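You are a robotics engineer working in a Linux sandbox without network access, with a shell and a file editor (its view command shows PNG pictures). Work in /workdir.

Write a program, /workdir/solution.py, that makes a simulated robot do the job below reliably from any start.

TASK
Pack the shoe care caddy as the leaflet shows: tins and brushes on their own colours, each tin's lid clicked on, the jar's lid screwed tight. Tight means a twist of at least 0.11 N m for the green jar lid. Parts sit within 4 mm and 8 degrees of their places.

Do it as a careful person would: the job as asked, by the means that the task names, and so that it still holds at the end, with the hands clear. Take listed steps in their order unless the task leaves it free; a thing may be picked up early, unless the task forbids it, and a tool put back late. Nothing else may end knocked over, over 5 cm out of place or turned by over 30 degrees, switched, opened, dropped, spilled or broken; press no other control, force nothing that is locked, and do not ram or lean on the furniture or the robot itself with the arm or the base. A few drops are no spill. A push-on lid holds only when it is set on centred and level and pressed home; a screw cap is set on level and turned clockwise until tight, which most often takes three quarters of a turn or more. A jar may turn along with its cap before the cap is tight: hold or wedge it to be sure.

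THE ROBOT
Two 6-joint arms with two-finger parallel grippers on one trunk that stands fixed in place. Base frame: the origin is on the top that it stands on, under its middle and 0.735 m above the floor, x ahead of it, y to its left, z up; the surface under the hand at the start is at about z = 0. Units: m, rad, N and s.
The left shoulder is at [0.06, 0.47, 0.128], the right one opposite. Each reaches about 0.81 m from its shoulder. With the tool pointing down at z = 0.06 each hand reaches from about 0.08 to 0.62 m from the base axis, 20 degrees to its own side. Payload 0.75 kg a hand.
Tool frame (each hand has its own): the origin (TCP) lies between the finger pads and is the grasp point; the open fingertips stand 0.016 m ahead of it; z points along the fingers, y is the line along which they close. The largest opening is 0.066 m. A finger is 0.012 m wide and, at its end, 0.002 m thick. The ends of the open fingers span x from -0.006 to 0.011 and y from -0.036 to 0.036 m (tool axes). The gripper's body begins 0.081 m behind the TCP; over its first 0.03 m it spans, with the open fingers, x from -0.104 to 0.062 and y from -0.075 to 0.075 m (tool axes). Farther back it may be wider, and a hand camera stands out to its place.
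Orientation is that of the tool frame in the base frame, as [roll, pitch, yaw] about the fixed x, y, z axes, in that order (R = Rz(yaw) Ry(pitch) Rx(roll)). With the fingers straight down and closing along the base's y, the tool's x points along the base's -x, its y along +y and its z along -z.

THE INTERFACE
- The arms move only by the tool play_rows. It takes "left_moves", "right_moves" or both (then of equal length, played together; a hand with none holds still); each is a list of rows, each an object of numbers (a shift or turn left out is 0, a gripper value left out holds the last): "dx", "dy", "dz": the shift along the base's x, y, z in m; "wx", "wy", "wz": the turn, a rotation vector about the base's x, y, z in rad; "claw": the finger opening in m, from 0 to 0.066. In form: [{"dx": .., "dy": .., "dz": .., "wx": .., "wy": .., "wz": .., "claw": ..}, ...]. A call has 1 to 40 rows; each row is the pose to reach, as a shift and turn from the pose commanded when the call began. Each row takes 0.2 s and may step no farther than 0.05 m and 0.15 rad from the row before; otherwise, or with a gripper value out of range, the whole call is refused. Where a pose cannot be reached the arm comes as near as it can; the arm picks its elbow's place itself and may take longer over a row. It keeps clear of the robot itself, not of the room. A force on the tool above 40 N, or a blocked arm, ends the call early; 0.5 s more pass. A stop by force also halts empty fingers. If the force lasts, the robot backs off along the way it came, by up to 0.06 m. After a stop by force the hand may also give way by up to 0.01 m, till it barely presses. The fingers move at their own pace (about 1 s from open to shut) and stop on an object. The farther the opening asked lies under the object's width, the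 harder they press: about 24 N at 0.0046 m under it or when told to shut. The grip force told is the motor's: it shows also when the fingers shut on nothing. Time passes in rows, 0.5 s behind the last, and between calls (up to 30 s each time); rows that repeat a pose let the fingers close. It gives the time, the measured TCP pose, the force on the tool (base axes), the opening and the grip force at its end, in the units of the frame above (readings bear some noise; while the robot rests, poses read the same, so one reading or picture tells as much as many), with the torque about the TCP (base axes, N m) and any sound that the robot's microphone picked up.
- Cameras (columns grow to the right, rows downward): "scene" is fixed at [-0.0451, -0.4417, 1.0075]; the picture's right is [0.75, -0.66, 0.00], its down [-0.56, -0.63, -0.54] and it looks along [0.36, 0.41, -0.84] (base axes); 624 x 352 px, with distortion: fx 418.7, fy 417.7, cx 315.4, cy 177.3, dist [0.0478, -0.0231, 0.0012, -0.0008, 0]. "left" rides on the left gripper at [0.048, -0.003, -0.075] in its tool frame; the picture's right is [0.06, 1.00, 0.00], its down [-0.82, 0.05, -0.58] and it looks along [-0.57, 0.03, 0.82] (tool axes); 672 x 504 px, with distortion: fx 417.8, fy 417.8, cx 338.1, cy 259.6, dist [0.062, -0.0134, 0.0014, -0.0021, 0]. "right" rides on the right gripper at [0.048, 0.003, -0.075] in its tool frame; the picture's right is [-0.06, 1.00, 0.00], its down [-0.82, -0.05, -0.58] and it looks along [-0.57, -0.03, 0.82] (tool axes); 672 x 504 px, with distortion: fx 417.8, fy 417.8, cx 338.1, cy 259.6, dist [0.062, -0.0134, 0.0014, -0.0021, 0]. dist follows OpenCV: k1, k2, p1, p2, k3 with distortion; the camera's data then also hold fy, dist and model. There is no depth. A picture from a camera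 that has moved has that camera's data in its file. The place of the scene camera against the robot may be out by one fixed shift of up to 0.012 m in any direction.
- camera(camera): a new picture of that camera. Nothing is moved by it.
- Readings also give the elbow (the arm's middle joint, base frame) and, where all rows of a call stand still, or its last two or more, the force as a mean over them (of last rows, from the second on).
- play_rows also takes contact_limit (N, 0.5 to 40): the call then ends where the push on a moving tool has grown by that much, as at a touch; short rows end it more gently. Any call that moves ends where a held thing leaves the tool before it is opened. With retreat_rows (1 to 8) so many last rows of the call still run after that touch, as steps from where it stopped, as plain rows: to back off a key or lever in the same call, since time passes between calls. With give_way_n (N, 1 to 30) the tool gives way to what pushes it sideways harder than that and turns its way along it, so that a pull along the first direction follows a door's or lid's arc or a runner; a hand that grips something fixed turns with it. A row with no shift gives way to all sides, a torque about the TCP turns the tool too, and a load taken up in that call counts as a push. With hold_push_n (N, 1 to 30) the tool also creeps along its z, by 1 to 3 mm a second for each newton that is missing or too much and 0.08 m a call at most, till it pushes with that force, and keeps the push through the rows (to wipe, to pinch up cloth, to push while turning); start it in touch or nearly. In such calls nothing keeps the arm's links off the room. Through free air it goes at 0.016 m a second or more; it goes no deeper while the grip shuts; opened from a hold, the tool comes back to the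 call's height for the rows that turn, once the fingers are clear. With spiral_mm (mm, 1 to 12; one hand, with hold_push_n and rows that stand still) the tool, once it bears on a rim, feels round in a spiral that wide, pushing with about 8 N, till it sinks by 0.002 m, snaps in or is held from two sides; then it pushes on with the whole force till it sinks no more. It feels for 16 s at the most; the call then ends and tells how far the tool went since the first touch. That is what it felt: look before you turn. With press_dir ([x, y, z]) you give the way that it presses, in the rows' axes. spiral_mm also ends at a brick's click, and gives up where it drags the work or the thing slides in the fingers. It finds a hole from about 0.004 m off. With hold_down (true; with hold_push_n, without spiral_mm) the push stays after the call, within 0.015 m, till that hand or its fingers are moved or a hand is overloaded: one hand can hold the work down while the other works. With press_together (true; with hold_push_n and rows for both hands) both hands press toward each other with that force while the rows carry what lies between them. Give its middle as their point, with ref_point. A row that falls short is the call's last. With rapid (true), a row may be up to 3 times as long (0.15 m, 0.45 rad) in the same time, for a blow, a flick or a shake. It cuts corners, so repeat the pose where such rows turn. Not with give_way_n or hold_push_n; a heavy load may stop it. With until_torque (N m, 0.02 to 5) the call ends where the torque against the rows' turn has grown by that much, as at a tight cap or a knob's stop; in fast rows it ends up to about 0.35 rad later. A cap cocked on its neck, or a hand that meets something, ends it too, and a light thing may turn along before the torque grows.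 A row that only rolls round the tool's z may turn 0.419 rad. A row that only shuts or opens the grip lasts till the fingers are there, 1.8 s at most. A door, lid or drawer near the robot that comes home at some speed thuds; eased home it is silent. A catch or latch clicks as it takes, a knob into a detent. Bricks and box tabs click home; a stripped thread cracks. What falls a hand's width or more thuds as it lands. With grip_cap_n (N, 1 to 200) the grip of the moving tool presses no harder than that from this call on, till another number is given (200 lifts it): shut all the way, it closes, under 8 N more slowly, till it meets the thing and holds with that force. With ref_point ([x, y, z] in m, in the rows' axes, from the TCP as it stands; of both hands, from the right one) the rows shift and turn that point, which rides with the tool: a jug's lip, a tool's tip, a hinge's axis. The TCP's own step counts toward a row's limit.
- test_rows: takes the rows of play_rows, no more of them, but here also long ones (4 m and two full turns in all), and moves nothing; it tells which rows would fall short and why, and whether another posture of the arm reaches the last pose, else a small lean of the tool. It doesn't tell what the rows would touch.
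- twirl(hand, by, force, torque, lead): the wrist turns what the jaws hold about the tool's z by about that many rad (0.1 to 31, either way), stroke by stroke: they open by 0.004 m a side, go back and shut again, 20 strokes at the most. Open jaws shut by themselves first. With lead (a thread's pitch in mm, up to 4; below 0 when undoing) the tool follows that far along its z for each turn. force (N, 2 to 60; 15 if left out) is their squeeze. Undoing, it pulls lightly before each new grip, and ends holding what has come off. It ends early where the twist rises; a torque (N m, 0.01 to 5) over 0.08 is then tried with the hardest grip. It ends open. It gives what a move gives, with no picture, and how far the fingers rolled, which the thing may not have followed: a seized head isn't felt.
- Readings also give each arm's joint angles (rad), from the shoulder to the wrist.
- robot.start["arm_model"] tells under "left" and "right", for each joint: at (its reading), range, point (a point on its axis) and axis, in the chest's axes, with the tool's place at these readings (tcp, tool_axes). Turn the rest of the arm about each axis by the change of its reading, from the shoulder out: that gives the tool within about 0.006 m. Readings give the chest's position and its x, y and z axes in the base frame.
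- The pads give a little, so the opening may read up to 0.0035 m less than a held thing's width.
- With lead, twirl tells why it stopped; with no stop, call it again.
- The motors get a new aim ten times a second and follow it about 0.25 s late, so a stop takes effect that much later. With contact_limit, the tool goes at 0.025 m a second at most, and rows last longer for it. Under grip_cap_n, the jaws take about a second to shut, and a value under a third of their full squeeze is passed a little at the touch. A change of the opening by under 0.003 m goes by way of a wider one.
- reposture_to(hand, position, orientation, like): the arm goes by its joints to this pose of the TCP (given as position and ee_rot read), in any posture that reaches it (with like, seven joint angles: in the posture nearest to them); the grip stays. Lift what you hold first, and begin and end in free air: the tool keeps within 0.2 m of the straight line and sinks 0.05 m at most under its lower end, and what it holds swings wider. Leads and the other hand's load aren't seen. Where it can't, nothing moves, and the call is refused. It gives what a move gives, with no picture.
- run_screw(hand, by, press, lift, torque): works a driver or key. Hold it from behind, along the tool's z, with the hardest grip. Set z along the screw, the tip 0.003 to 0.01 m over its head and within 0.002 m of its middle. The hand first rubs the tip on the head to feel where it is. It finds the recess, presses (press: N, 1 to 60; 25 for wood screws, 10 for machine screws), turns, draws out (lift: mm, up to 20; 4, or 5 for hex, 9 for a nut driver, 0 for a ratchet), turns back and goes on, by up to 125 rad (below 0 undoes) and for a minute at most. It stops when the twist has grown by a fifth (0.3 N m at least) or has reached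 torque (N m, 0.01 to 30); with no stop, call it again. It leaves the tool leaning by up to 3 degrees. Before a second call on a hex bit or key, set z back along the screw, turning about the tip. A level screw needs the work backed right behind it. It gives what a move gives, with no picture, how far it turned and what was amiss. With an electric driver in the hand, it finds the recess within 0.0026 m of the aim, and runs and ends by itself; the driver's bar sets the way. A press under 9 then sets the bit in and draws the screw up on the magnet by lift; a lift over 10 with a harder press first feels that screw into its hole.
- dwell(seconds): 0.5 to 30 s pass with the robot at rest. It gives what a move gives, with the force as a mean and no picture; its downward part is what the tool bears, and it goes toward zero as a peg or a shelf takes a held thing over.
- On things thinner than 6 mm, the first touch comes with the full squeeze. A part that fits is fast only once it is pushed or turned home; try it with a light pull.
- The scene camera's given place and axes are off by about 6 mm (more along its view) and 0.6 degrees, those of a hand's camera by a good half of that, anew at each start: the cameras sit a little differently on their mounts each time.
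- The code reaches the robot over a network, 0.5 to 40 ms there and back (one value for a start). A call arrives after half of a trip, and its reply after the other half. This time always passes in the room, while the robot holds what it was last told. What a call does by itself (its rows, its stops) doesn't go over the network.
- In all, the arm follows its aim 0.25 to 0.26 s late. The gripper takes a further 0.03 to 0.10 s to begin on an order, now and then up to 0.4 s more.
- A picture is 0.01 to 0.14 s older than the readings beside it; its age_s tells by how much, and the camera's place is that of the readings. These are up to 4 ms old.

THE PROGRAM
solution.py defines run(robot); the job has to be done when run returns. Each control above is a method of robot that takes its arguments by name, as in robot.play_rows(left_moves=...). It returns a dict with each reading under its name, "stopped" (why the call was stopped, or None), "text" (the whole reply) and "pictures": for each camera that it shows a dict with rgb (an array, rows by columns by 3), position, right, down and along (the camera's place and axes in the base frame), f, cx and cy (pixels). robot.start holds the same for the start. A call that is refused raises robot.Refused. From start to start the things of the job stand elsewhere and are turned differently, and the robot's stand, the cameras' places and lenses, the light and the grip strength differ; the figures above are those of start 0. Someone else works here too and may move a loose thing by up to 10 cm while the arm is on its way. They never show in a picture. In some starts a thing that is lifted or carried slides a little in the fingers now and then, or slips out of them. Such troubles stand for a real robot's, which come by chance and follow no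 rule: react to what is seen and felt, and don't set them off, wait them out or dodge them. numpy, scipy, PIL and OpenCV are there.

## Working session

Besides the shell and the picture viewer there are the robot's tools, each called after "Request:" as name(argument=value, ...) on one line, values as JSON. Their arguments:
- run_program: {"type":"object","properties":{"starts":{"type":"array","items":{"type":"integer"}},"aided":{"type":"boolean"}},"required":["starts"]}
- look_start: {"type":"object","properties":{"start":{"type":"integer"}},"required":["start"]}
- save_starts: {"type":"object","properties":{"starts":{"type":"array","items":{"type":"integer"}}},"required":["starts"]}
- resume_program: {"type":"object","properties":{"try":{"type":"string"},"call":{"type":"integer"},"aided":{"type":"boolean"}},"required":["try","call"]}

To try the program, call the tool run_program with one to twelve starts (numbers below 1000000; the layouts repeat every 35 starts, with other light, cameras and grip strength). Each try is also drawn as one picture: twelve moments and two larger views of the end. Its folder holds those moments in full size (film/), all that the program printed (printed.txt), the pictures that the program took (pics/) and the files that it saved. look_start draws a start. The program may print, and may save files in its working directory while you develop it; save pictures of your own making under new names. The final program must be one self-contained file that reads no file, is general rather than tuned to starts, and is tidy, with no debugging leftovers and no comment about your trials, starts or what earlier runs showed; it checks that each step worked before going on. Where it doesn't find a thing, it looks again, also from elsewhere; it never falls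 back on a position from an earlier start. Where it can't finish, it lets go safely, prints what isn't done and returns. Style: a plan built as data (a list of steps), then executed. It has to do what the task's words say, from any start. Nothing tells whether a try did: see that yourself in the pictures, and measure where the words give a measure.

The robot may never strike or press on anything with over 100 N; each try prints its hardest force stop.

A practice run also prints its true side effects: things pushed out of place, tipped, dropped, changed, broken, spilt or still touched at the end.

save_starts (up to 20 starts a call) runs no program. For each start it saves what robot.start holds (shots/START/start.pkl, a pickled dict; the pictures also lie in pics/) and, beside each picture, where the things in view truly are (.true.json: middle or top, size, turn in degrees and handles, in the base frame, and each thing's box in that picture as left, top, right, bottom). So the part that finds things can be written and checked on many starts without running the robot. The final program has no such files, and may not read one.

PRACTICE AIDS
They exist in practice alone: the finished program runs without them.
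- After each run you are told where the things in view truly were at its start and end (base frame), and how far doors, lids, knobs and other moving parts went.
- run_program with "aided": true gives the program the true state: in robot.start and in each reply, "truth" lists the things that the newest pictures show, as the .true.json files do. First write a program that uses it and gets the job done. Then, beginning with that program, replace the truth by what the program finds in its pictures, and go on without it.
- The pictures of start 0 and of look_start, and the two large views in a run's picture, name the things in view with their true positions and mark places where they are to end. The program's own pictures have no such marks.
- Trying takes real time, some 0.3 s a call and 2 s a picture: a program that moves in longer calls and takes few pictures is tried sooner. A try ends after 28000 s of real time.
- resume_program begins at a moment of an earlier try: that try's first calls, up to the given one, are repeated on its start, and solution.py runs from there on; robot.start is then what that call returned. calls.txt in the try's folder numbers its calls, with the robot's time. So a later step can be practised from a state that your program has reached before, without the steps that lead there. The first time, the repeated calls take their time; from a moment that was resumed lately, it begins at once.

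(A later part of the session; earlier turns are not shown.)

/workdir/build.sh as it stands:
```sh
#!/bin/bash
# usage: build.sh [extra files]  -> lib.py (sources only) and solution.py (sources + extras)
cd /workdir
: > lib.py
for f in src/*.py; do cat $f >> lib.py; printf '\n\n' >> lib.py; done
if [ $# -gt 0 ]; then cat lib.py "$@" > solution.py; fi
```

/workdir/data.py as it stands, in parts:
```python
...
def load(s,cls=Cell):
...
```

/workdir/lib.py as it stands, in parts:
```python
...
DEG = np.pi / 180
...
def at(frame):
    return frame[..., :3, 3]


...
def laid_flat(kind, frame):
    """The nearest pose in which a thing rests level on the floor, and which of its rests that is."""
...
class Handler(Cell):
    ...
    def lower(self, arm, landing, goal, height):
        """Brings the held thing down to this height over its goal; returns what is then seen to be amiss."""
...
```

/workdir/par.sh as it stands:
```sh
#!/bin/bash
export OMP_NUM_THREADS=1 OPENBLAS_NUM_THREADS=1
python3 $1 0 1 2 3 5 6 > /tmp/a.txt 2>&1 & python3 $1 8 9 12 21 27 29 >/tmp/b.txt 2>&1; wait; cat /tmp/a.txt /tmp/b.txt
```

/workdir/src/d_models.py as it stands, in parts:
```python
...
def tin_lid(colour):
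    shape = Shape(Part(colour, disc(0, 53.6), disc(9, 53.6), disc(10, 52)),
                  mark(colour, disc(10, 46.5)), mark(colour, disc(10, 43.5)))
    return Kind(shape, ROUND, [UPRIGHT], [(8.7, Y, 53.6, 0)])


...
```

```bash
cd /workdir && cat src/h_pack.py src/i_job.py dev0.py exp5.py
```

```text
# ---------------------------------------------------------------- handling things

STANDOFF, LIFT, HOVER, ENTRY = 0.045, 0.045, 0.006, 0.005
TAKING, LEAVING = 0.008, 0.004
RELAY_COST = 0.9


def gape(width, room):
    """How far the fingers open round a width."""
    return np.minimum(width + 2 * room, WIDE)


def squared(kind, frame):
    """A round thing's pose, turned about its own axis till its y is level."""
    if kind.turns < ROUND or frame[2, 2] > 0.999:
        return frame
    return frame @ pose(axes=about(Z, np.arctan2(frame[2, 1], frame[2, 0])))


def misfit(thing, frame, goal):
    """The shift of a thing's foot and the turn that would bring it to its goal, or to the nearest twin of that."""
    twists = twist_between(frame, goal @ thing.kind.twins)
    twist = twists[size(twists[:, 3:]).argmin()]
    if thing.kind.turns == ROUND:
        twist[3:] -= (twist[3:] @ goal[:3, 2]) * goal[:3, 2]
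    return twist


class Handler(Cell):
    """Plans how a thing gets to its place, takes it and sets it down."""

    def costs(self, arm, thing, frames, lift, grips, widths):
        """What it costs to take or leave a thing at each pose by each grip, and the tool's best pose for that."""
        tools = frames[:, None, None] @ thing.kind.twins[:, None] @ grips
        lean = np.arccos(np.clip(-tools[..., 2, 2], -1, 1))
        cost = np.where((lean < 1.65) & (np.abs(tools[..., 2, 1]) < 0.45), lean ** 2, np.inf)
        for width in np.unique(widths):
            pick = np.isfinite(cost) & (widths == width)
            if not pick.any():
                continue
            q = arm.solve(np.stack([tools[pick], shifted(tools[pick], lift * Z), tools[pick] @ pose(-STANDOFF * Z)], 1))
            extra = np.where(np.ptp(q, axis=1).max(1) < 0.9, strain(arm, q).max(1), np.inf)
            able = np.isfinite(extra)
            if able.any():
                gaps = self.gaps(arm, q[able].reshape(-1, 6), hand_balls(width), thing, parked=True)
                gaps = gaps.reshape(able.sum(), 3, -1).min(1)
                extra[able] += np.where(gaps.min(1) > 0, 0.5 * (np.maximum(1 - gaps / 0.016, 0) ** 2).sum(1), np.inf)
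            cost[pick] += extra
        return cost.min(1), np.take_along_axis(tools, cost.argmin(1)[:, None, :, None, None], 1)[:, 0]

    def spots(self, thing, near, count=9):
        """Poses in which a thing may be put down for a while: on clear, level ground between the arms or near by."""
        shape, kind = thing.shape, thing.kind
        places = np.mgrid[-0.27:0.2:0.015, -0.48:0.48:0.02, 0:1].reshape(3, -1).T
        places[:, 2] = floor_at(places)
        bodies = self.furniture()[1:] + self.standing(thing)
        room = np.min([other.height(carry(inverse(frame), places + height * Z))
                       for other, frame in bodies if other is not CADDY for height in (0.005, 0.025)]
                      + [part.height(places * [1, 1, 0] + 0.028 * Z) for part in CADDY.solids[1:]], 0)
        brink = np.abs(np.maximum(MAT.corners.min(0) - places, places - MAT.corners.max(0))[:, :2].max(1))
        frames = []
        for rest in kind.rests[kind.rests[:, 2, 2] > -0.5] if kind is not HORN else ():
            body = (shape.corners - shape.middle) @ rest.T
            span, foot = (size(part[:, :2]).max() for part in (body, body[body[:, 2] < body[:, 2].min() + 3 * MM]))
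            cost = np.where((room > span + 0.01) & (brink > foot + 0.006), -4 * np.minimum(room - span, 0.06), np.inf)
            cost += np.minimum(np.abs(places[:, 1]), 0.1 + size(places - near) / 2) + np.abs(places[:, 0] + 0.17) / 3
            yaws = 1 if kind.turns == ROUND and rest[2, 2] > 0.5 else 12 // (kind.turns if rest[2, 2] > 0.5 else 1)
            axes = about(Z, np.arange(yaws) * 30 * DEG) @ rest
            for _ in range(count if yaws < 12 else count // 2):
                if np.isfinite(cost.min()):
                    place = places[cost.argmin()]
                    frames += list(pose(place - body[:, 2].min() * Z - axes @ shape.middle, axes))
                    cost[size(places - place) < 0.06] = np.inf
        return np.array(frames).reshape(-1, 4, 4)

    def first_leg(self, thing):
        """The start of the cheapest way home, direct or with stops: arm, width, the tool's pose, and the stop if any."""
        kind = thing.kind

        def both(frames, lift, room=TAKING):
            parts = [self.costs(arm, thing, frames, lift, kind.grips, gape(kind.widths, room)) for arm in self.arms]
            return np.hstack([cost + kind.costs for cost, _ in parts]), np.hstack([tools for _, tools in parts])

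        (take,), (tools,) = both(thing.frame[None], LIFT)
        (leave,), _ = both(thing.entry[None], thing.depth + 0.012, LEAVING)
        if thing.under is not None:
            leave += np.tile(np.where(kind.grips[:, 2, 2] < -0.99, 0, 1 if kind is not JAR_LID else np.inf), 2)
        total, stop = take + leave, [None] * len(take)
        spots = self.spots(thing, at(thing.frame)) if total.min() > RELAY_COST + 0.4 else []
        if len(spots):
            stay = both(spots, LIFT)[0]
            onward = leave
            for _ in range(3):
                via = stay + (stay + onward).min(1, keepdims=True) + RELAY_COST
                onward = np.minimum(leave, via.min(0))
            total = take + onward
            stop = [None if leave[grip] <= onward[grip] else spots[via[:, grip].argmin()] for grip in range(len(take))]
        grip = total.argmin()
        if not np.isfinite(total[grip]):
            return None
        return self.arms[grip // len(kind.grips)], kind.widths[grip % len(kind.grips)], tools[grip], stop[grip], total[grip]

    def refit(self, arm, thing):
        """Looks at a standing thing from close by and corrects its pose; gives it up if it is not there."""
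        view, others = self.look(arm, thing), self.screens(thing)
        doubt = spread([3 * MM, 3 * MM, 1.5 * MM], [0.04, 0.04, 0.06])
        seen = Sighting([view], thing.shape, thing.frame, doubt, others, (12, 8, 5, 3, 2))
        if seen.share < 0.65:
            pivot = carry(thing.frame, thing.shape.middle[None])[0]
            frame = climb(lambda frames: colour_match(view, thing.shape, frames, 400)[0], thing.frame, 4 * doubt, pivot)[1]
            again = Sighting([view], thing.shape, frame, doubt, others, (12, 8, 5, 3, 2))
            seen = again if again.merit > seen.merit + 0.05 else seen
        flat = laid_flat(thing.kind, seen.frame)
        change = twist_between(seen.frame, flat)
        if size(change[:3]) < 4 * MM and size(change[3:]) < 0.08:
            level = Sighting([view], thing.shape, flat, LEVEL, others, (8, 5, 3, 2))
            seen = level if level.share > seen.share - 0.04 else seen
        note('refit', thing, view, seen, thing.frame)
        if seen.share < 0.35 or seen.odds < -0.5:
            thing.lose()
            raise Trouble(thing.name + ' is not where it was')
        thing.frame = seen.frame

    def refit_held(self, arm):
        """Looks at the held thing and corrects how it sits in the fingers; returns its pose."""
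        thing = arm.held
        if arm.opening < arm.width - 0.006 or arm.opening < 0.0012:
            raise Trouble(thing.name + ' is not in the fingers')
        view, tool = self.look(arm), arm.tool()
        axes, pivot = np.kron(np.eye(2), axes_of(tool)), carry(tool, PAD[None])[0]
        doubt = axes @ spread([2 * MM, 0.5 * MM, 2 * MM], [0.02, 0.08, 0.02]) @ axes.T
        seen = Sighting([view], thing.shape, tool @ arm.grip, doubt, self.screens(), (16, 10, 7, 5, 3, 2), pivot)
        if seen.share < 0.6:
            wide = axes @ spread([6 * MM, 0.5 * MM, 6 * MM], [0.02, 0.25, 0.02]) @ axes.T
            frame = climb(lambda frames: colour_match(view, thing.shape, frames, 600)[0], tool @ arm.grip, wide, pivot)[1]
            again = Sighting([view], thing.shape, frame, doubt, self.screens(), (16, 10, 7, 5, 3, 2), pivot)
            seen = again if again.merit > seen.merit + 0.05 else seen
        note('held', thing, view, seen, tool @ arm.grip)
        arm.grip = inverse(tool) @ seen.frame
        return seen.frame

    def take(self, arm, thing, width, tool):
        hold = inverse(thing.frame) @ tool
        self.park(self.other(arm))
        self.travel(arm, arm.solve(tool @ pose(-STANDOFF * Z)), gape(width, TAKING))
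        self.refit(arm, thing)
        change = misfit(thing, tool @ inverse(hold), thing.frame)
        tool = nudge(tool @ inverse(hold), change) @ hold
        if size(change[:3]) > 0.012 or size(change[3:]) > 0.2:
            raise Trouble(thing.name + ' has shifted')
        self.glide(arm, tool @ pose(-0.016 * Z))
        landing = Landing(arm, -0.016 * tool[:3, 2])
        for _ in range(4):
            landing.go(tool)
            if size(at(tool) - at(arm.tool())) < 2 * MM:
                break
            landing.ended_at(arm.tool())
        note('at grip', twist_between(tool, arm.tool()) * 1e3)
        arm.claw(0)
        slip = twist_between(tool, arm.tool())
        closing = tool[:3, 1]
        centred = nudge(tool, np.r_[(slip[:3] @ closing) * closing, slip[3:] - (slip[3:] @ closing) * closing])
        arm.held, arm.width, arm.grip = thing, width, inverse(arm.tool()) @ centred @ inverse(hold)
        thing.lose()
        note('closed', arm.opening * 1e3, width * 1e3, arm.reply[arm.side + '_grip_force'])
        self.glide(arm, shifted(arm.tool(), LIFT * Z))

    def lower(self, arm, landing, goal, height):
        """Brings the held thing down to this height over its goal; returns what is then seen to be amiss."""
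        frame = arm.tool() @ arm.grip
        tool = nudge(frame, misfit(arm.held, frame, shifted(goal, height * Z))) @ inverse(arm.grip)
        landing.go(tool)
        miss = misfit(arm.held, self.refit_held(arm), goal)
        note('  lower', height * 1e3, 'miss', miss * 1e3, 'tool', twist_between(arm.tool(), tool)[:3] * 1e3)
        return miss, tool

    def set_down(self, arm, goal, depth):
        """Sets the held thing on its goal, which lies so deep under a rim."""
        thing = arm.held
        (cost,), (tools,) = self.costs(arm, thing, goal[None], depth + 0.012, inverse(arm.grip)[None],
                                       gape(np.array([arm.width]), LEAVING))
        if not np.isfinite(cost[0]):
            raise Trouble('the grip does not suit the place')
        self.travel(arm, arm.solve(shifted(tools[0], (depth + 0.025) * Z)))
        landing, miss = Landing(arm, 0.016 * Z), np.ones(6)
        for _ in range(12):
            for _ in range(3):
                if size(miss[:2]) < 2.5 * MM and size(miss[3:]) < 0.05:
                    break
                miss, tool = self.lower(arm, landing, goal, depth + HOVER)
                landing.ended_at(arm.tool())
            miss, tool = self.lower(arm, landing, goal, max(depth - ENTRY, -1.5 * MM))
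            landing.ended_at(shifted(arm.tool(), (tool[2, 3] - arm.tool()[2, 3]) * Z))
            if -miss[2] < depth - 1.5 * MM or not depth:
                for _ in range(2):
                    if -miss[2] > 1.2 * MM:
                        self.glide(arm, shifted(arm.tool(), (miss[2] - 2 * MM) * Z), 3 * MM, touching=True)
                        miss = misfit(thing, self.refit_held(arm), goal)
                        note('  down', miss * 1e3)
                if -miss[2] < max(3 * MM, depth - 0.012):
                    return
        raise Trouble(thing.name + ' does not go in')

    def let_go(self, arm):
        thing = arm.held
        thing.frame, arm.held = arm.tool() @ arm.grip, None
        arm.claw(gape(arm.width, LEAVING))
        self.glide(arm, arm.tool() @ pose(-STANDOFF * Z))
        self.refit(arm, thing)

    def at_home(self, thing):
        miss = misfit(thing, thing.frame, thing.home)
        return size(miss[:2]) < 4 * MM and abs(miss[2]) < 3.5 * MM and size(miss[3:]) < 6 * DEG
# ---------------------------------------------------------------- the job

class Packer(Handler):
    """The steps of the job."""

    def named(self, name):
        return next(thing for thing in self.things if thing.name == name)

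    def bring(self, thing):
        """Gets a thing to its place, by as many legs as it takes."""
        for _ in range(5):
            if thing.frame is None:
                self.locate()
            if thing.frame is None:
                raise Trouble(thing.name + ' is not to be found')
            thing.packed = self.at_home(thing)
            if thing.packed:
                return
            thing.frame = squared(thing.kind, thing.frame)
            leg = self.first_leg(thing)
            if leg is None:
                raise Trouble(thing.name + ' is out of reach')
            arm, width, tool, stop, cost = leg
            note('LEG', thing.name, arm.side, cost, 'from', at(thing.frame) * 1e3, 'z', tool[:3, 2] * 100, 'to', 'home' if stop is None else at(stop) * 1e3)
            self.take(arm, thing, width, tool)
            self.set_down(arm, *((thing.entry, thing.depth) if stop is None else (stop, 0)))
            self.let_go(arm)
        raise Trouble(thing.name + ' does not stay in its place')

    def recover(self):
        for arm in self.arms:
            thing = arm.held
            if thing is not None and arm.opening > arm.width - 0.006:
                self.glide(arm, shifted(arm.tool(), 0.04 * Z))
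                spots = self.spots(thing, at(arm.tool()))
                cost = self.costs(arm, thing, spots, LIFT, inverse(arm.grip)[None], gape(np.array([arm.width]), LEAVING))[0]
                self.set_down(arm, spots[cost.argmin()], 0)
                self.let_go(arm)
            elif thing is not None:
                arm.held, thing.last_seen = None, at(arm.tool())
                arm.claw(gape(arm.width, LEAVING))
                self.glide(arm, shifted(arm.tool(), 0.04 * Z))
# ---- dev only
import sys,pickle,time,traceback; sys.path.insert(0,'/workdir')
np.set_printoptions(linewidth=200,suppress=True,precision=1)
LOG=open('notes.txt','w',buffering=1); DEV={'n':0,'calls':0,'t':0,'truth':{}}
def say(*a): print('%4d %5.0f'%(DEV['calls'],DEV['t']),*[('%.2f'%x if isinstance(x,(float,np.floating)) else x) for x in a],file=LOG)
TN={'first dauber':'dauber brush','second dauber':'dauber brush','horn':'pocket horn','eraser':'suede eraser','stick':'proofing stick','black brush':'black travel brush','beige brush':'beige travel brush','jar':'shoe cream jar','jar lid':'green jar lid','block':'drying block'}
for c in('red','blue','yellow'): TN[c+' tin']=c+' wax tin'; TN[c+' lid']=c+' wax lid'
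def offset():
    L,R=DEV['cell'].arms; off=(L.shoulder-L.model.base+R.shoulder-R.model.base)/2
    return np.array([min((.358,.308),key=lambda x:abs(x-off[0])),min((.042,-.008),key=lambda x:abs(x-off[1])),0])
def vs_truth(thing,frame):
    mid=carry(frame,thing.shape.middle[None])[0]; c=[t for t in DEV.get('last_truth') or [] if t['name']==TN[thing.name]]
    if not c: return ''
    t=min(c,key=lambda t:size(np.array(t['centre'])-offset()-mid))
    return 'err %s tilt %.0f/%d'%((mid-np.array(t['centre'])+offset())*1e3,np.arccos(frame[2,2].clip(-1,1))/DEG,t['tilt'])
def note(tag,*a):
    if a and isinstance(a[0],Thing) and len(a)==4:
        thing,view,seen,before=a; DEV['n']+=1; im=view.rgb[...,::-1].copy()
        oth=DEV['cell'].screens(thing)
        for u in view.contour(thing.shape,seen.frame,oth)[1]: cv2.circle(im,tuple(np.rint(u*8).astype(int).tolist()),6,(0,255,0),-1,cv2.LINE_AA,3)
        for u in view.contour(CADDY,np.eye(4),[(thing.shape,seen.frame)]+oth[2:])[1]: cv2.circle(im,tuple(np.rint(u*8).astype(int).tolist()),6,(255,255,0),-1,cv2.LINE_AA,3)
        cv2.imwrite('p%03d.jpg'%DEV['n'],im[::-1,::-1])
        pickle.dump(dict(png=cv2.imencode('.jpg',view.rgb,[1,97,cv2.IMWRITE_JPEG_SAMPLING_FACTOR,cv2.IMWRITE_JPEG_SAMPLING_FACTOR_444])[1].tobytes(),n=DEV['n'],tag=tag,name=thing.name,eye=view.eye,focus=view.focus,centre=view.centre,free=np.packbits(view.free),frame=seen.frame,before=before,tool=view.arm.tool(),gain=view.arm.gain,opening=view.arm.opening,cad=view.share,truth=DEV.get('last_truth'),off=offset(),others=[(t.name,t.frame) for t in DEV['cell'].things if t.frame is not None and t is not thing]),open('views.pkl','ab'))
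        say('   ',tag,'p%d'%DEV['n'],thing.name,'cad',view.share,'sh',seen.share,'od',seen.odds,'move',twist_between(before,seen.frame)*1e3,vs_truth(thing,seen.frame))
    else: say(tag,*a)
class Watched:
    def __init__(s,robot): s.r=robot; s.start=robot.start; s.Refused=robot.Refused; s.log=open('log.pkl','ab')
    def __getattr__(s,name):
        def call(**kw):
            r=getattr(s.r,name)(**kw); DEV['calls']+=1; DEV['t']=r.get('t',DEV['t'])
            if r.get('truth') is not None and r.get('pictures'): DEV['last_truth']=r['truth']
            pickle.dump((name,kw,{k:v for k,v in r.items() if k not in('pictures','truth')}),s.log)
            if r.get('stopped'): say('  STOPPED',r['stopped'])
            for k in r:
                if 'sound' in k and r[k]: say('  SOUND',r[k])
            return r
        return call
def run(robot):
    robot=Watched(robot); C=Packer(robot); DEV['cell']=C; L,R=C.arms
    views=C.survey(); say('survey done',time.process_time())
    horn=C.named('horn'); C.things.remove(horn)
    for least,count in((1.05,3),(.9,4),(.75,6)): C.recognise(views,least,count)
    C.things.append(horn); horn.frame=pose((.094,-.340,.012),about(Z,np.pi/2))
    say('missing',[t.name for t in C.missing()],time.process_time())
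    C.locate(views)
    for t in C.things: say(t.name,None if t.frame is None else at(t.frame)*1e3)
    for h,tilt in((0,50),(90,45),(-45,45),(45,60),(0,15),(140,35)):
        for V in C.inspect([(R,np.array([.094,-.34,.085]),.19,h,tilt)]):
            note('horn',horn,V,Sighting([V],horn.shape,horn.frame,LEVEL,[]),horn.frame)
    for n in ['first dauber','second dauber','eraser','stick','black brush','beige brush','red tin','red lid','jar','jar lid']:
        for attempt in range(2):
            try: C.bring(C.named(n)); say('PACKED',n); break
            except Trouble as e:
                say('TROUBLE',n,e)
                try: C.recover()
                except Trouble as e: say('RECOVER FAILED',e); return
    for A in C.arms: C.park(A)
    say('cpu',time.process_time())
```

View /workdir/start0/pics/000_scene.png

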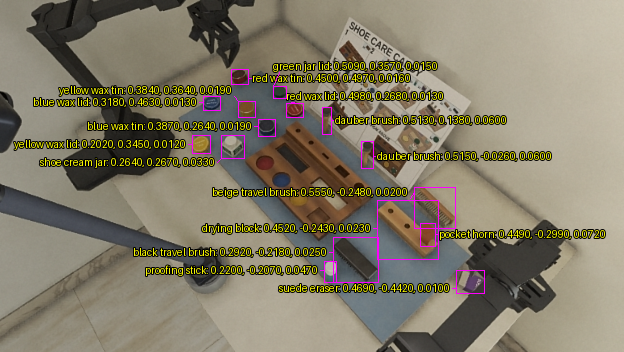

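```bash
cd /workdir && cat p1.py data.py fake.py f8.py; ./build.sh; time ./par.sh p1.py
```

```text
from data import *
import time
P=pickle.load(open('poses.pkl','rb'))
ORDER=['first dauber','second dauber','horn','eraser','stick','black brush','beige brush','red tin','blue tin','yellow tin','red lid','blue lid','yellow lid','jar','jar lid']
for s in map(int,sys.argv[1:]):
    C=load(s,Handler); by={t.name:t for t in C.things}; t0=time.time(); txt=''
    for A in C.arms: setq(A,A.rest)
    for n,F in P[s]:
        th=by[n] if by[n].frame is None else by['second dauber']; th.frame=F
    for n in ORDER:
        th=by[n]; legs=[]
        for k in range(4):
            th.frame=squared(th.kind,th.frame); p=C.first_leg(th)
            if p is None: legs.append('NONE'); break
            A,w,T,stop,c=p; G=th.entry if stop is None else stop; grip=inverse(th.frame)@T
            (c2,),(T2,)=C.costs(A,th,G[None],.03,grip[None],np.array([w+.008]))
            legs.append('%s%.1f(%.0f>%.0f)'%(A.side[0],c,np.arccos(-T[2,2].clip(-1,1))/DEG,np.arccos(-T2[0,2,2].clip(-1,1))/DEG)); th.frame=G
            if stop is None: break
        th.frame=th.home; th.packed=True
        if len(legs)>1 or legs[0]=='NONE' or c>1.2: txt+=' | %s %s'%(n.replace(' dauber',''),' '.join(legs))
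    print(s,'%.0fs'%(time.time()-t0),txt,flush=True)
import pickle,cv2,numpy as np,sys,json
import lib
from lib import *
np.set_printoptions(linewidth=200,suppress=True,precision=1)
STARTS=[0,1,2,3,5,6,8,9,12,21,27,29]
TN={'first dauber':'dauber brush','second dauber':'dauber brush','horn':'pocket horn','eraser':'suede eraser','stick':'proofing stick','black brush':'black travel brush','beige brush':'beige travel brush','jar':'shoe cream jar','jar lid':'green jar lid','block':'drying block'}
for c in('red','blue','yellow'): TN[c+' tin']=c+' wax tin'; TN[c+' lid']=c+' wax lid'
def setq(A,q):
    z=np.zeros(7); z[REAL_JOINTS]=q*A.mirror; A.reply=dict(A.reply,**{A.side+'_joint angles':z})
def pic(d,c):
    p=dict(d['pictures'][c]); p['rgb']=cv2.imdecode(np.frombuffer(p['png'],np.uint8),1)[...,::-1].copy(); return p
def load(s,cls=Cell):
    D=f'runs/011_start{s}/'; log=pickle.load(open(D+'log.pkl','rb')); sv=pickle.load(open(D+'survey.pkl','rb'))
    class R: start=dict(log[0],pictures={c:pic(log[0],c) for c in log[0]['pictures']})
    C=cls(R()); by={A.side:A for A in C.arms}
    for A,e in zip(C.arms,sv['errors']): A.model.errors=e
    for v in sv['views']:
        A=by[v['side']]; exp=A.model.expect(v['q'])[0]; V=View(pic(log[v['i']],A.side),v['eye'] if v['share']>.75 else exp); V.side=A.side; V.miss=twist_between(exp,V.eye); V.share=v['share']; V.q,V.oq=v['q'],v['oq']
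        T=V.eye@inverse(A.model.mount); V.block([carry(T,(c+Y*.033)*[1,k,1]) for c in FINGER for k in(1,-1)]); A.gain=v['gain']; V.read_colours(A.gain); C.views.append(V)
    for A in C.arms:
        px=[[],[],[]]; vs=[V for V in C.views if V.side==A.side]
        for V in vs:
            lab=np.zeros(V.cells.shape,int)
            for S in (TABLE,LEAFLET,CADDY):
                p,f=V.expect(S,np.eye(4)); lab[f]=p[f]
            for k in range(3): px[k].append(V.colours[(lab==k+1)&V.usable&(V.depth<.55)][::7])
        A.gain=np.exp(np.mean([np.log(np.array(c)/np.median(np.vstack(p),0)) for c,p in zip([(205,197,175),(130,139,138),(148,100,62)],px)],0))
        for V in vs: V.read_colours(A.gain)
    L,R=C.arms; off=(L.shoulder-L.model.base+R.shoulder-R.model.base)/2
    C.off=np.array([min((.358,.308),key=lambda x:abs(x-off[0])),min((.042,-.008),key=lambda x:abs(x-off[1])),0]); T={}
    for d in log:
        for t in d.get('truth') or []: T[t['name'],tuple(t['centre'])]=dict(t,c=np.array(t['centre'])-C.off)
    C.truth=list(T.values()); C.bodies=C.furniture
    return C
import pickle,numpy as np,sys,cv2
import solution as S
class Fake:
    Refused=Exception
    def __init__(s,k): s.start=pickle.load(open(f'/workdir/shots/{k}/start.pkl','rb'))
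    def camera(s,camera): return dict(pictures={camera:s.start['pictures'][camera]})
def follow(self,path,**kw):
    q=np.zeros(7); q[S.REAL_JOINTS]=np.atleast_2d(path)[-1]*self.mirror; self.reply=dict(self.reply,**{self.side+'_joint angles':q})
S.Arm.follow=follow
class V: info=(0,0,np.zeros(6)); eye=None
S.Cell.look=lambda s,a:V
import os; os.chdir('/tmp'); S.run(Fake(int(sys.argv[1])))
from data import *
from f1 import kinds
import time
P=pickle.load(open('poses.pkl','rb'))
for s in map(int,sys.argv[1:]):
    C=load(s); kinds(C); t0=time.time(); B=C.bodies(); txt=''; res=[]
    for V in C.views:
        for S,F in B: V.expect(S,F)
    for least,places in((1.05,3),(.9,4),(.7,6)):
        oth=[(CADDY,np.eye(4))]+[(t.shape,t.frame) for t in C.things if t.frame is not None]
        cand={k:sightings(C.views,k,oth,places) for k in {t.kind:0 for t in C.things if t.frame is None}}
        for g,k in sorted(((g,k) for k in cand for g in cand[k]),key=lambda e:-e[0].merit):
            th=next((t for t in C.things if t.kind is k and t.frame is None),None)
            if th is None or g.merit<least: continue
            o=sum(colour_odds(V,k.shape,g.frame) for V in facing(C.views,k.shape,g.frame))[0]
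            if o.sum()<.6*g.odds*g.cells: continue
            th.frame=g.frame
            for V in C.views: V.expect(k.shape,g.frame)
            t=min([t for t in C.truth if t['name']==TN[th.name]],key=lambda t:size(carry(g.frame,th.shape.middle[None])[0]-t['c'])); e=size(carry(g.frame,th.shape.middle[None])[0]-t['c'])*1e3; tl=np.arccos(g.frame[2,2].clip(-1,1))/DEG
            res.append(g.merit)
            if (e>2.5 or abs(tl-t['tilt'])>4 or g.merit<.85) and th.name!='horn': txt+='\n    %s e%.0f tilt %.0f/%d sh%.2f od%.1f m%.2f'%(th.name,e,tl,t['tilt'],g.share,g.odds,g.merit)
    print(s,'time %.0f'%(time.time()-t0),'missing',[t.name for t in C.things if t.frame is None],txt,flush=True)
0 3s  | first l1.7(45>45) | second r1.6(45>45) | horn r1.5(45>45) | eraser r4.5(45>45) | black brush r2.6(1>0) l1.1(0>8) | beige brush NONE | yellow lid l1.2(10>0) | jar lid l2.2(0>0) r0.5(0>0)
1 4s  | first l3.4(4>4) l1.8(41>45) | second r1.3(0>0) l0.2(0>0) | horn r1.4(44>45) | eraser r3.7(50>30) | black brush r2.6(1>0) l1.1(0>8) | jar lid l2.4(15>0) r0.5(0>0)
2 3s  | first l1.7(45>45) | second r1.6(45>45) | horn r1.4(44>45) | eraser r2.1(15>15) | stick r1.9(44>45) | black brush r2.7(14>0) l1.1(0>8) | jar lid l2.6(15>15) r0.5(0>0)
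3 3s  | first r1.4(0>0) l0.2(0>0) | second r1.3(1>0) l0.2(0>0) | horn r5.1(32>30) | eraser r2.2(15>15) | black brush r2.6(8>0) l1.1(0>8) | red lid l2.0(2>15) | jar lid l2.3(2>0) r0.5(0>0)
5 3s  | first r2.0(47>45) | second r1.4(44>45) | horn r1.6(46>45) | eraser r2.1(16>15) | black brush r2.6(0>0) l1.1(0>8) | blue lid l1.9(5>15) | jar lid l2.2(1>0) r0.5(0>0)
6 5s  | first r1.3(1>0) l0.2(0>0) | second r1.3(0>0) l0.2(0>0) | eraser r2.1(15>15) | stick r3.6(0>0) r1.7(45>45) | black brush r2.9(7>0) l1.4(15>17) | yellow lid l2.7(22>30) | jar lid l2.1(0>0) r0.5(0>0)
8 3s  | first r1.3(1>0) l0.2(0>0) | second r1.3(1>0) l0.2(0>0) | horn r1.4(45>45) | eraser r2.1(15>15) | black brush r2.6(2>0) l1.1(0>8) | blue lid l1.6(15>0) | jar lid l2.3(12>15) r0.5(0>0)
9 4s  | first r1.3(0>0) l0.2(0>0) | second r1.8(42>45) | horn r1.4(45>45) | eraser r7.1(0>0) r4.5(45>45) | black brush r2.6(9>0) l1.1(0>8) | yellow lid NONE | jar lid l2.2(1>0) r0.5(0>0)
12 4s  | first r1.3(1>0) l0.2(0>0) | second r1.3(0>0) l0.2(0>0) | horn r1.4(43>45) | eraser r4.6(44>45) | black brush r2.6(8>0) l1.1(0>8) | red lid NONE | blue lid l1.9(2>15) | jar NONE | jar lid l2.1(1>0) r0.5(0>0)
21 3s  | first r2.4(27>60) | second r1.6(45>45) | horn r1.4(44>45) | eraser r2.1(15>15) | black brush r2.6(4>0) l1.1(0>8) | jar NONE | jar lid l2.1(3>0) r0.5(0>0)
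27 5s  | first r3.7(4>4) l2.0(41>45) | second r1.6(45>45) | horn r1.4(44>45) | eraser r2.1(16>15) | stick r2.0(47>45) | black brush r2.6(3>0) l1.1(0>8) | blue tin l1.6(15>15) | yellow lid NONE | jar lid l2.2(1>0) r0.5(0>0)
29 4s  | first l3.8(3>4) l1.8(41>45) | second r1.3(0>0) l0.2(0>0) | eraser r2.1(15>15) | stick r1.9(44>45) | black brush r2.8(2>0) l1.3(15>17) | jar lid l2.1(3>0) r0.5(0>0)
real	0m28.458s
user	0m50.251s
sys	0m2.402s
```

View /workdir/v/lay.png

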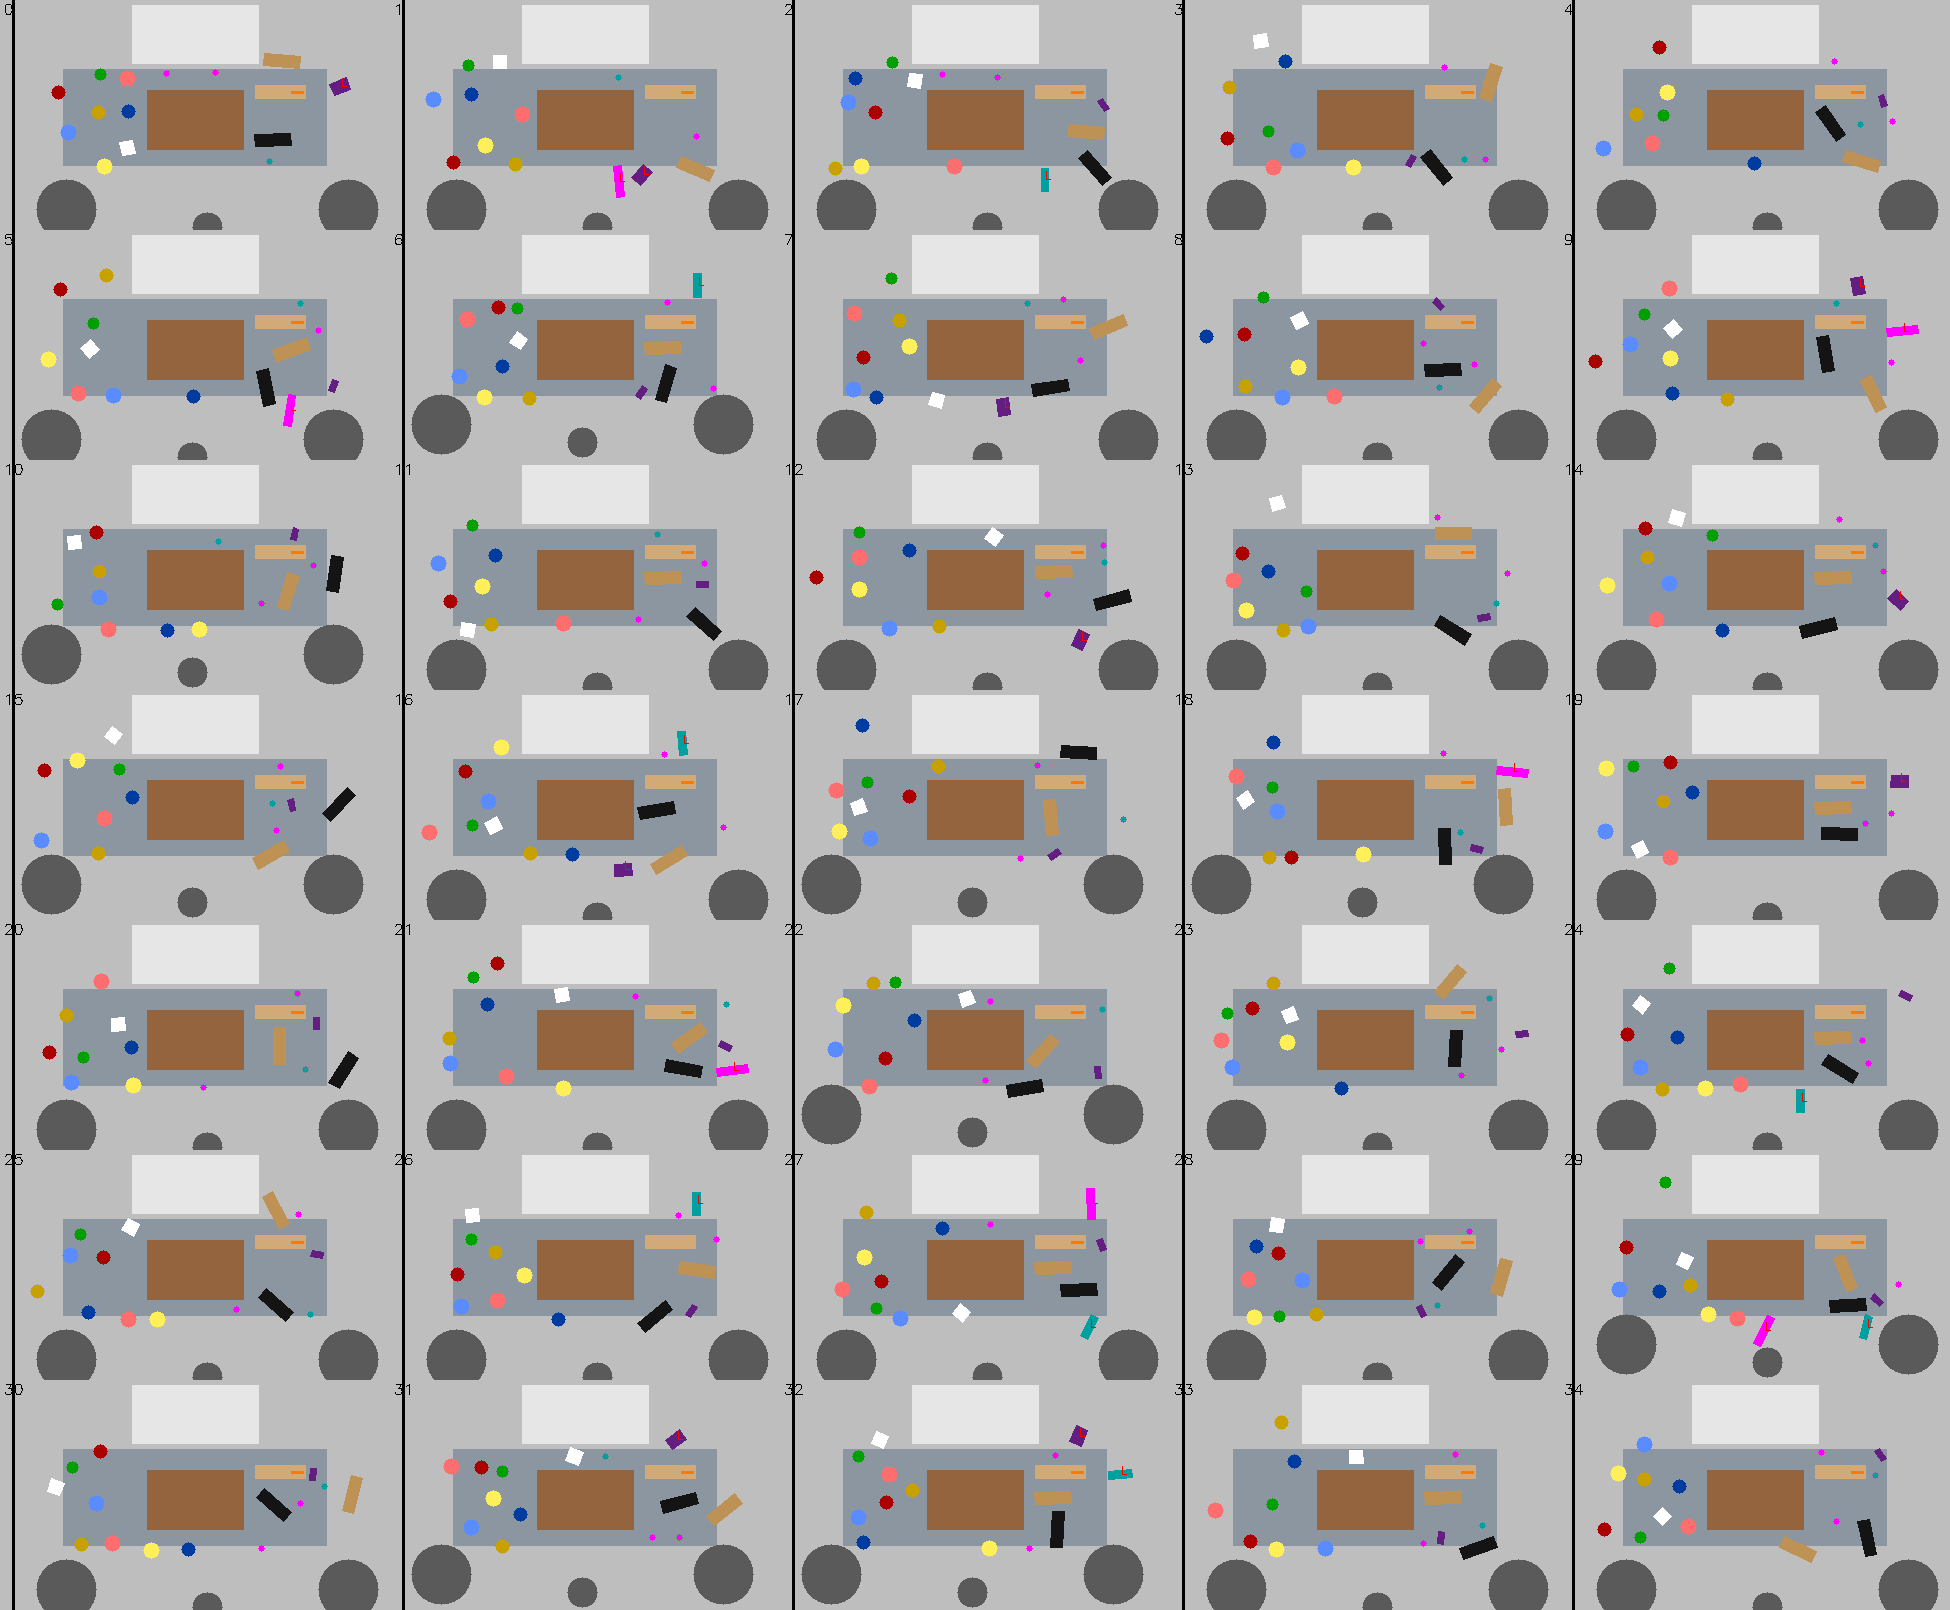

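```bash
cd /workdir && cat > p3.py <<'E'
from data import *
P=pickle.load(open('poses.pkl','rb'))
for s,n in((9,'yellow lid'),(12,'red lid'),(27,'yellow lid'),(3,'red lid'),(5,'blue lid'),(6,'yellow lid')):
    F=dict(P[s])[n]; print(s,n,at(F)*1e3,np.arccos(F[2,2].clip(-1,1))/DEG, laid_flat(tin_lid('red'),F)[2,3]*1e3)
E
OMP_NUM_THREADS=1 python3 p3.py; grep -i -h "sound\|click\|thud" -r runs/01[2-5]*/calls.txt runs/01[2-5]*/printed.txt | head; ls runs/012_start3 | head -20; python3 - <<'E'
import pickle
f=open('/workdir/runs/012_start3/log.pkl','rb'); keys=set(); txt=[]
while 1:
    try: n,kw,r=pickle.load(f)
    except EOFError: break
    keys|=set(r); 
    if 'sound' in r.get('text','').lower() or 'heard' in r.get('text','').lower(): txt.append(r['text'])
print(keys); print(len(txt)); print(txt[:2]); print(r['text'])
E
```

```text
9 yellow lid [-27.2 282.    6.6] 2.448140834401047 8.000348178821476
12 red lid [ 72.4 386.4   6.3] 0.4802314258951092 8.000002628266575
27 yellow lid [ 41.2 368.2   6.3] 1.216128037301468 8.000042600776451
3 red lid [-156.5  305.9    6. ] 13.195862455721667 0.05429199230376231
5 blue lid [-150.6  272.8    8.2] 18.204660596104237 0.1424000621739422
6 yellow lid [-158.   335.1    5.3] 10.18248074103243 0.025031320713748105
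calls.txt
film
film.png
log.pkl
notes.txt
p001.jpg
p002.jpg
p003.jpg
p004.jpg
p005.jpg
p006.jpg
p007.jpg
p008.jpg
p009.jpg
p010.jpg
p011.jpg
p012.jpg
p013.jpg
p014.jpg
p015.jpg
{'right_mean force', 'chest position', 'right_joint angles', "left joints allow a turn about the tool's z of", 'left_moment', 'right_ft_force', 'left_position', 'left_joint angles', 'right_moment', 'taken', 'left_mean force', 'right_elbow', 'left_elbow', 't', 'left_grip_force', 'right_position', 'left_opening', 'left_ft_force', 'left_ee_rot', 'chest axes', 'right_opening', "right joints allow a turn about the tool's z of", 'right_grip_force', 'text', 'stopped', 'right_ee_rot'}
0
[]
t: 2402.7
left_position: [0.3701, 0.3722, 0.3279]
left_ee_rot: [-3.107, 0.087, 2.852]
left_ft_force: [0.0, -0.6, 0.7]
left_moment: [0.11, 0.11, 0.03]
left_opening: 0.049
left_grip_force: 0.0
left_joint angles: [0.283, -0.122, 0.0, 1.375, 0.037, 1.801, 0.002]
left_elbow: [0.0821, 0.4639, 0.433]
right_position: [0.3672, -0.3744, 0.3214]
right_ee_rot: [3.112, 0.075, -2.84]
right_ft_force: [0.2, 0.0, 1.3]
right_moment: [0.03, -0.04, -0.06]
right_opening: 0.0656
right_grip_force: 0.1
right_joint angles: [0.283, -0.131, 0.0, 1.407, 0.031, 1.792, -0.014]
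right_elbow: [0.0792, -0.464, 0.4331]
left joints allow a turn about the tool's z of: [2.967, -2.967]
chest position: [-0.0001, -0.0, 0.1278]
chest axes: [[1.0, 0.0, 0.0], [0.0, 1.0, 0.0], [0.0, 0.0, 1.0]]
```

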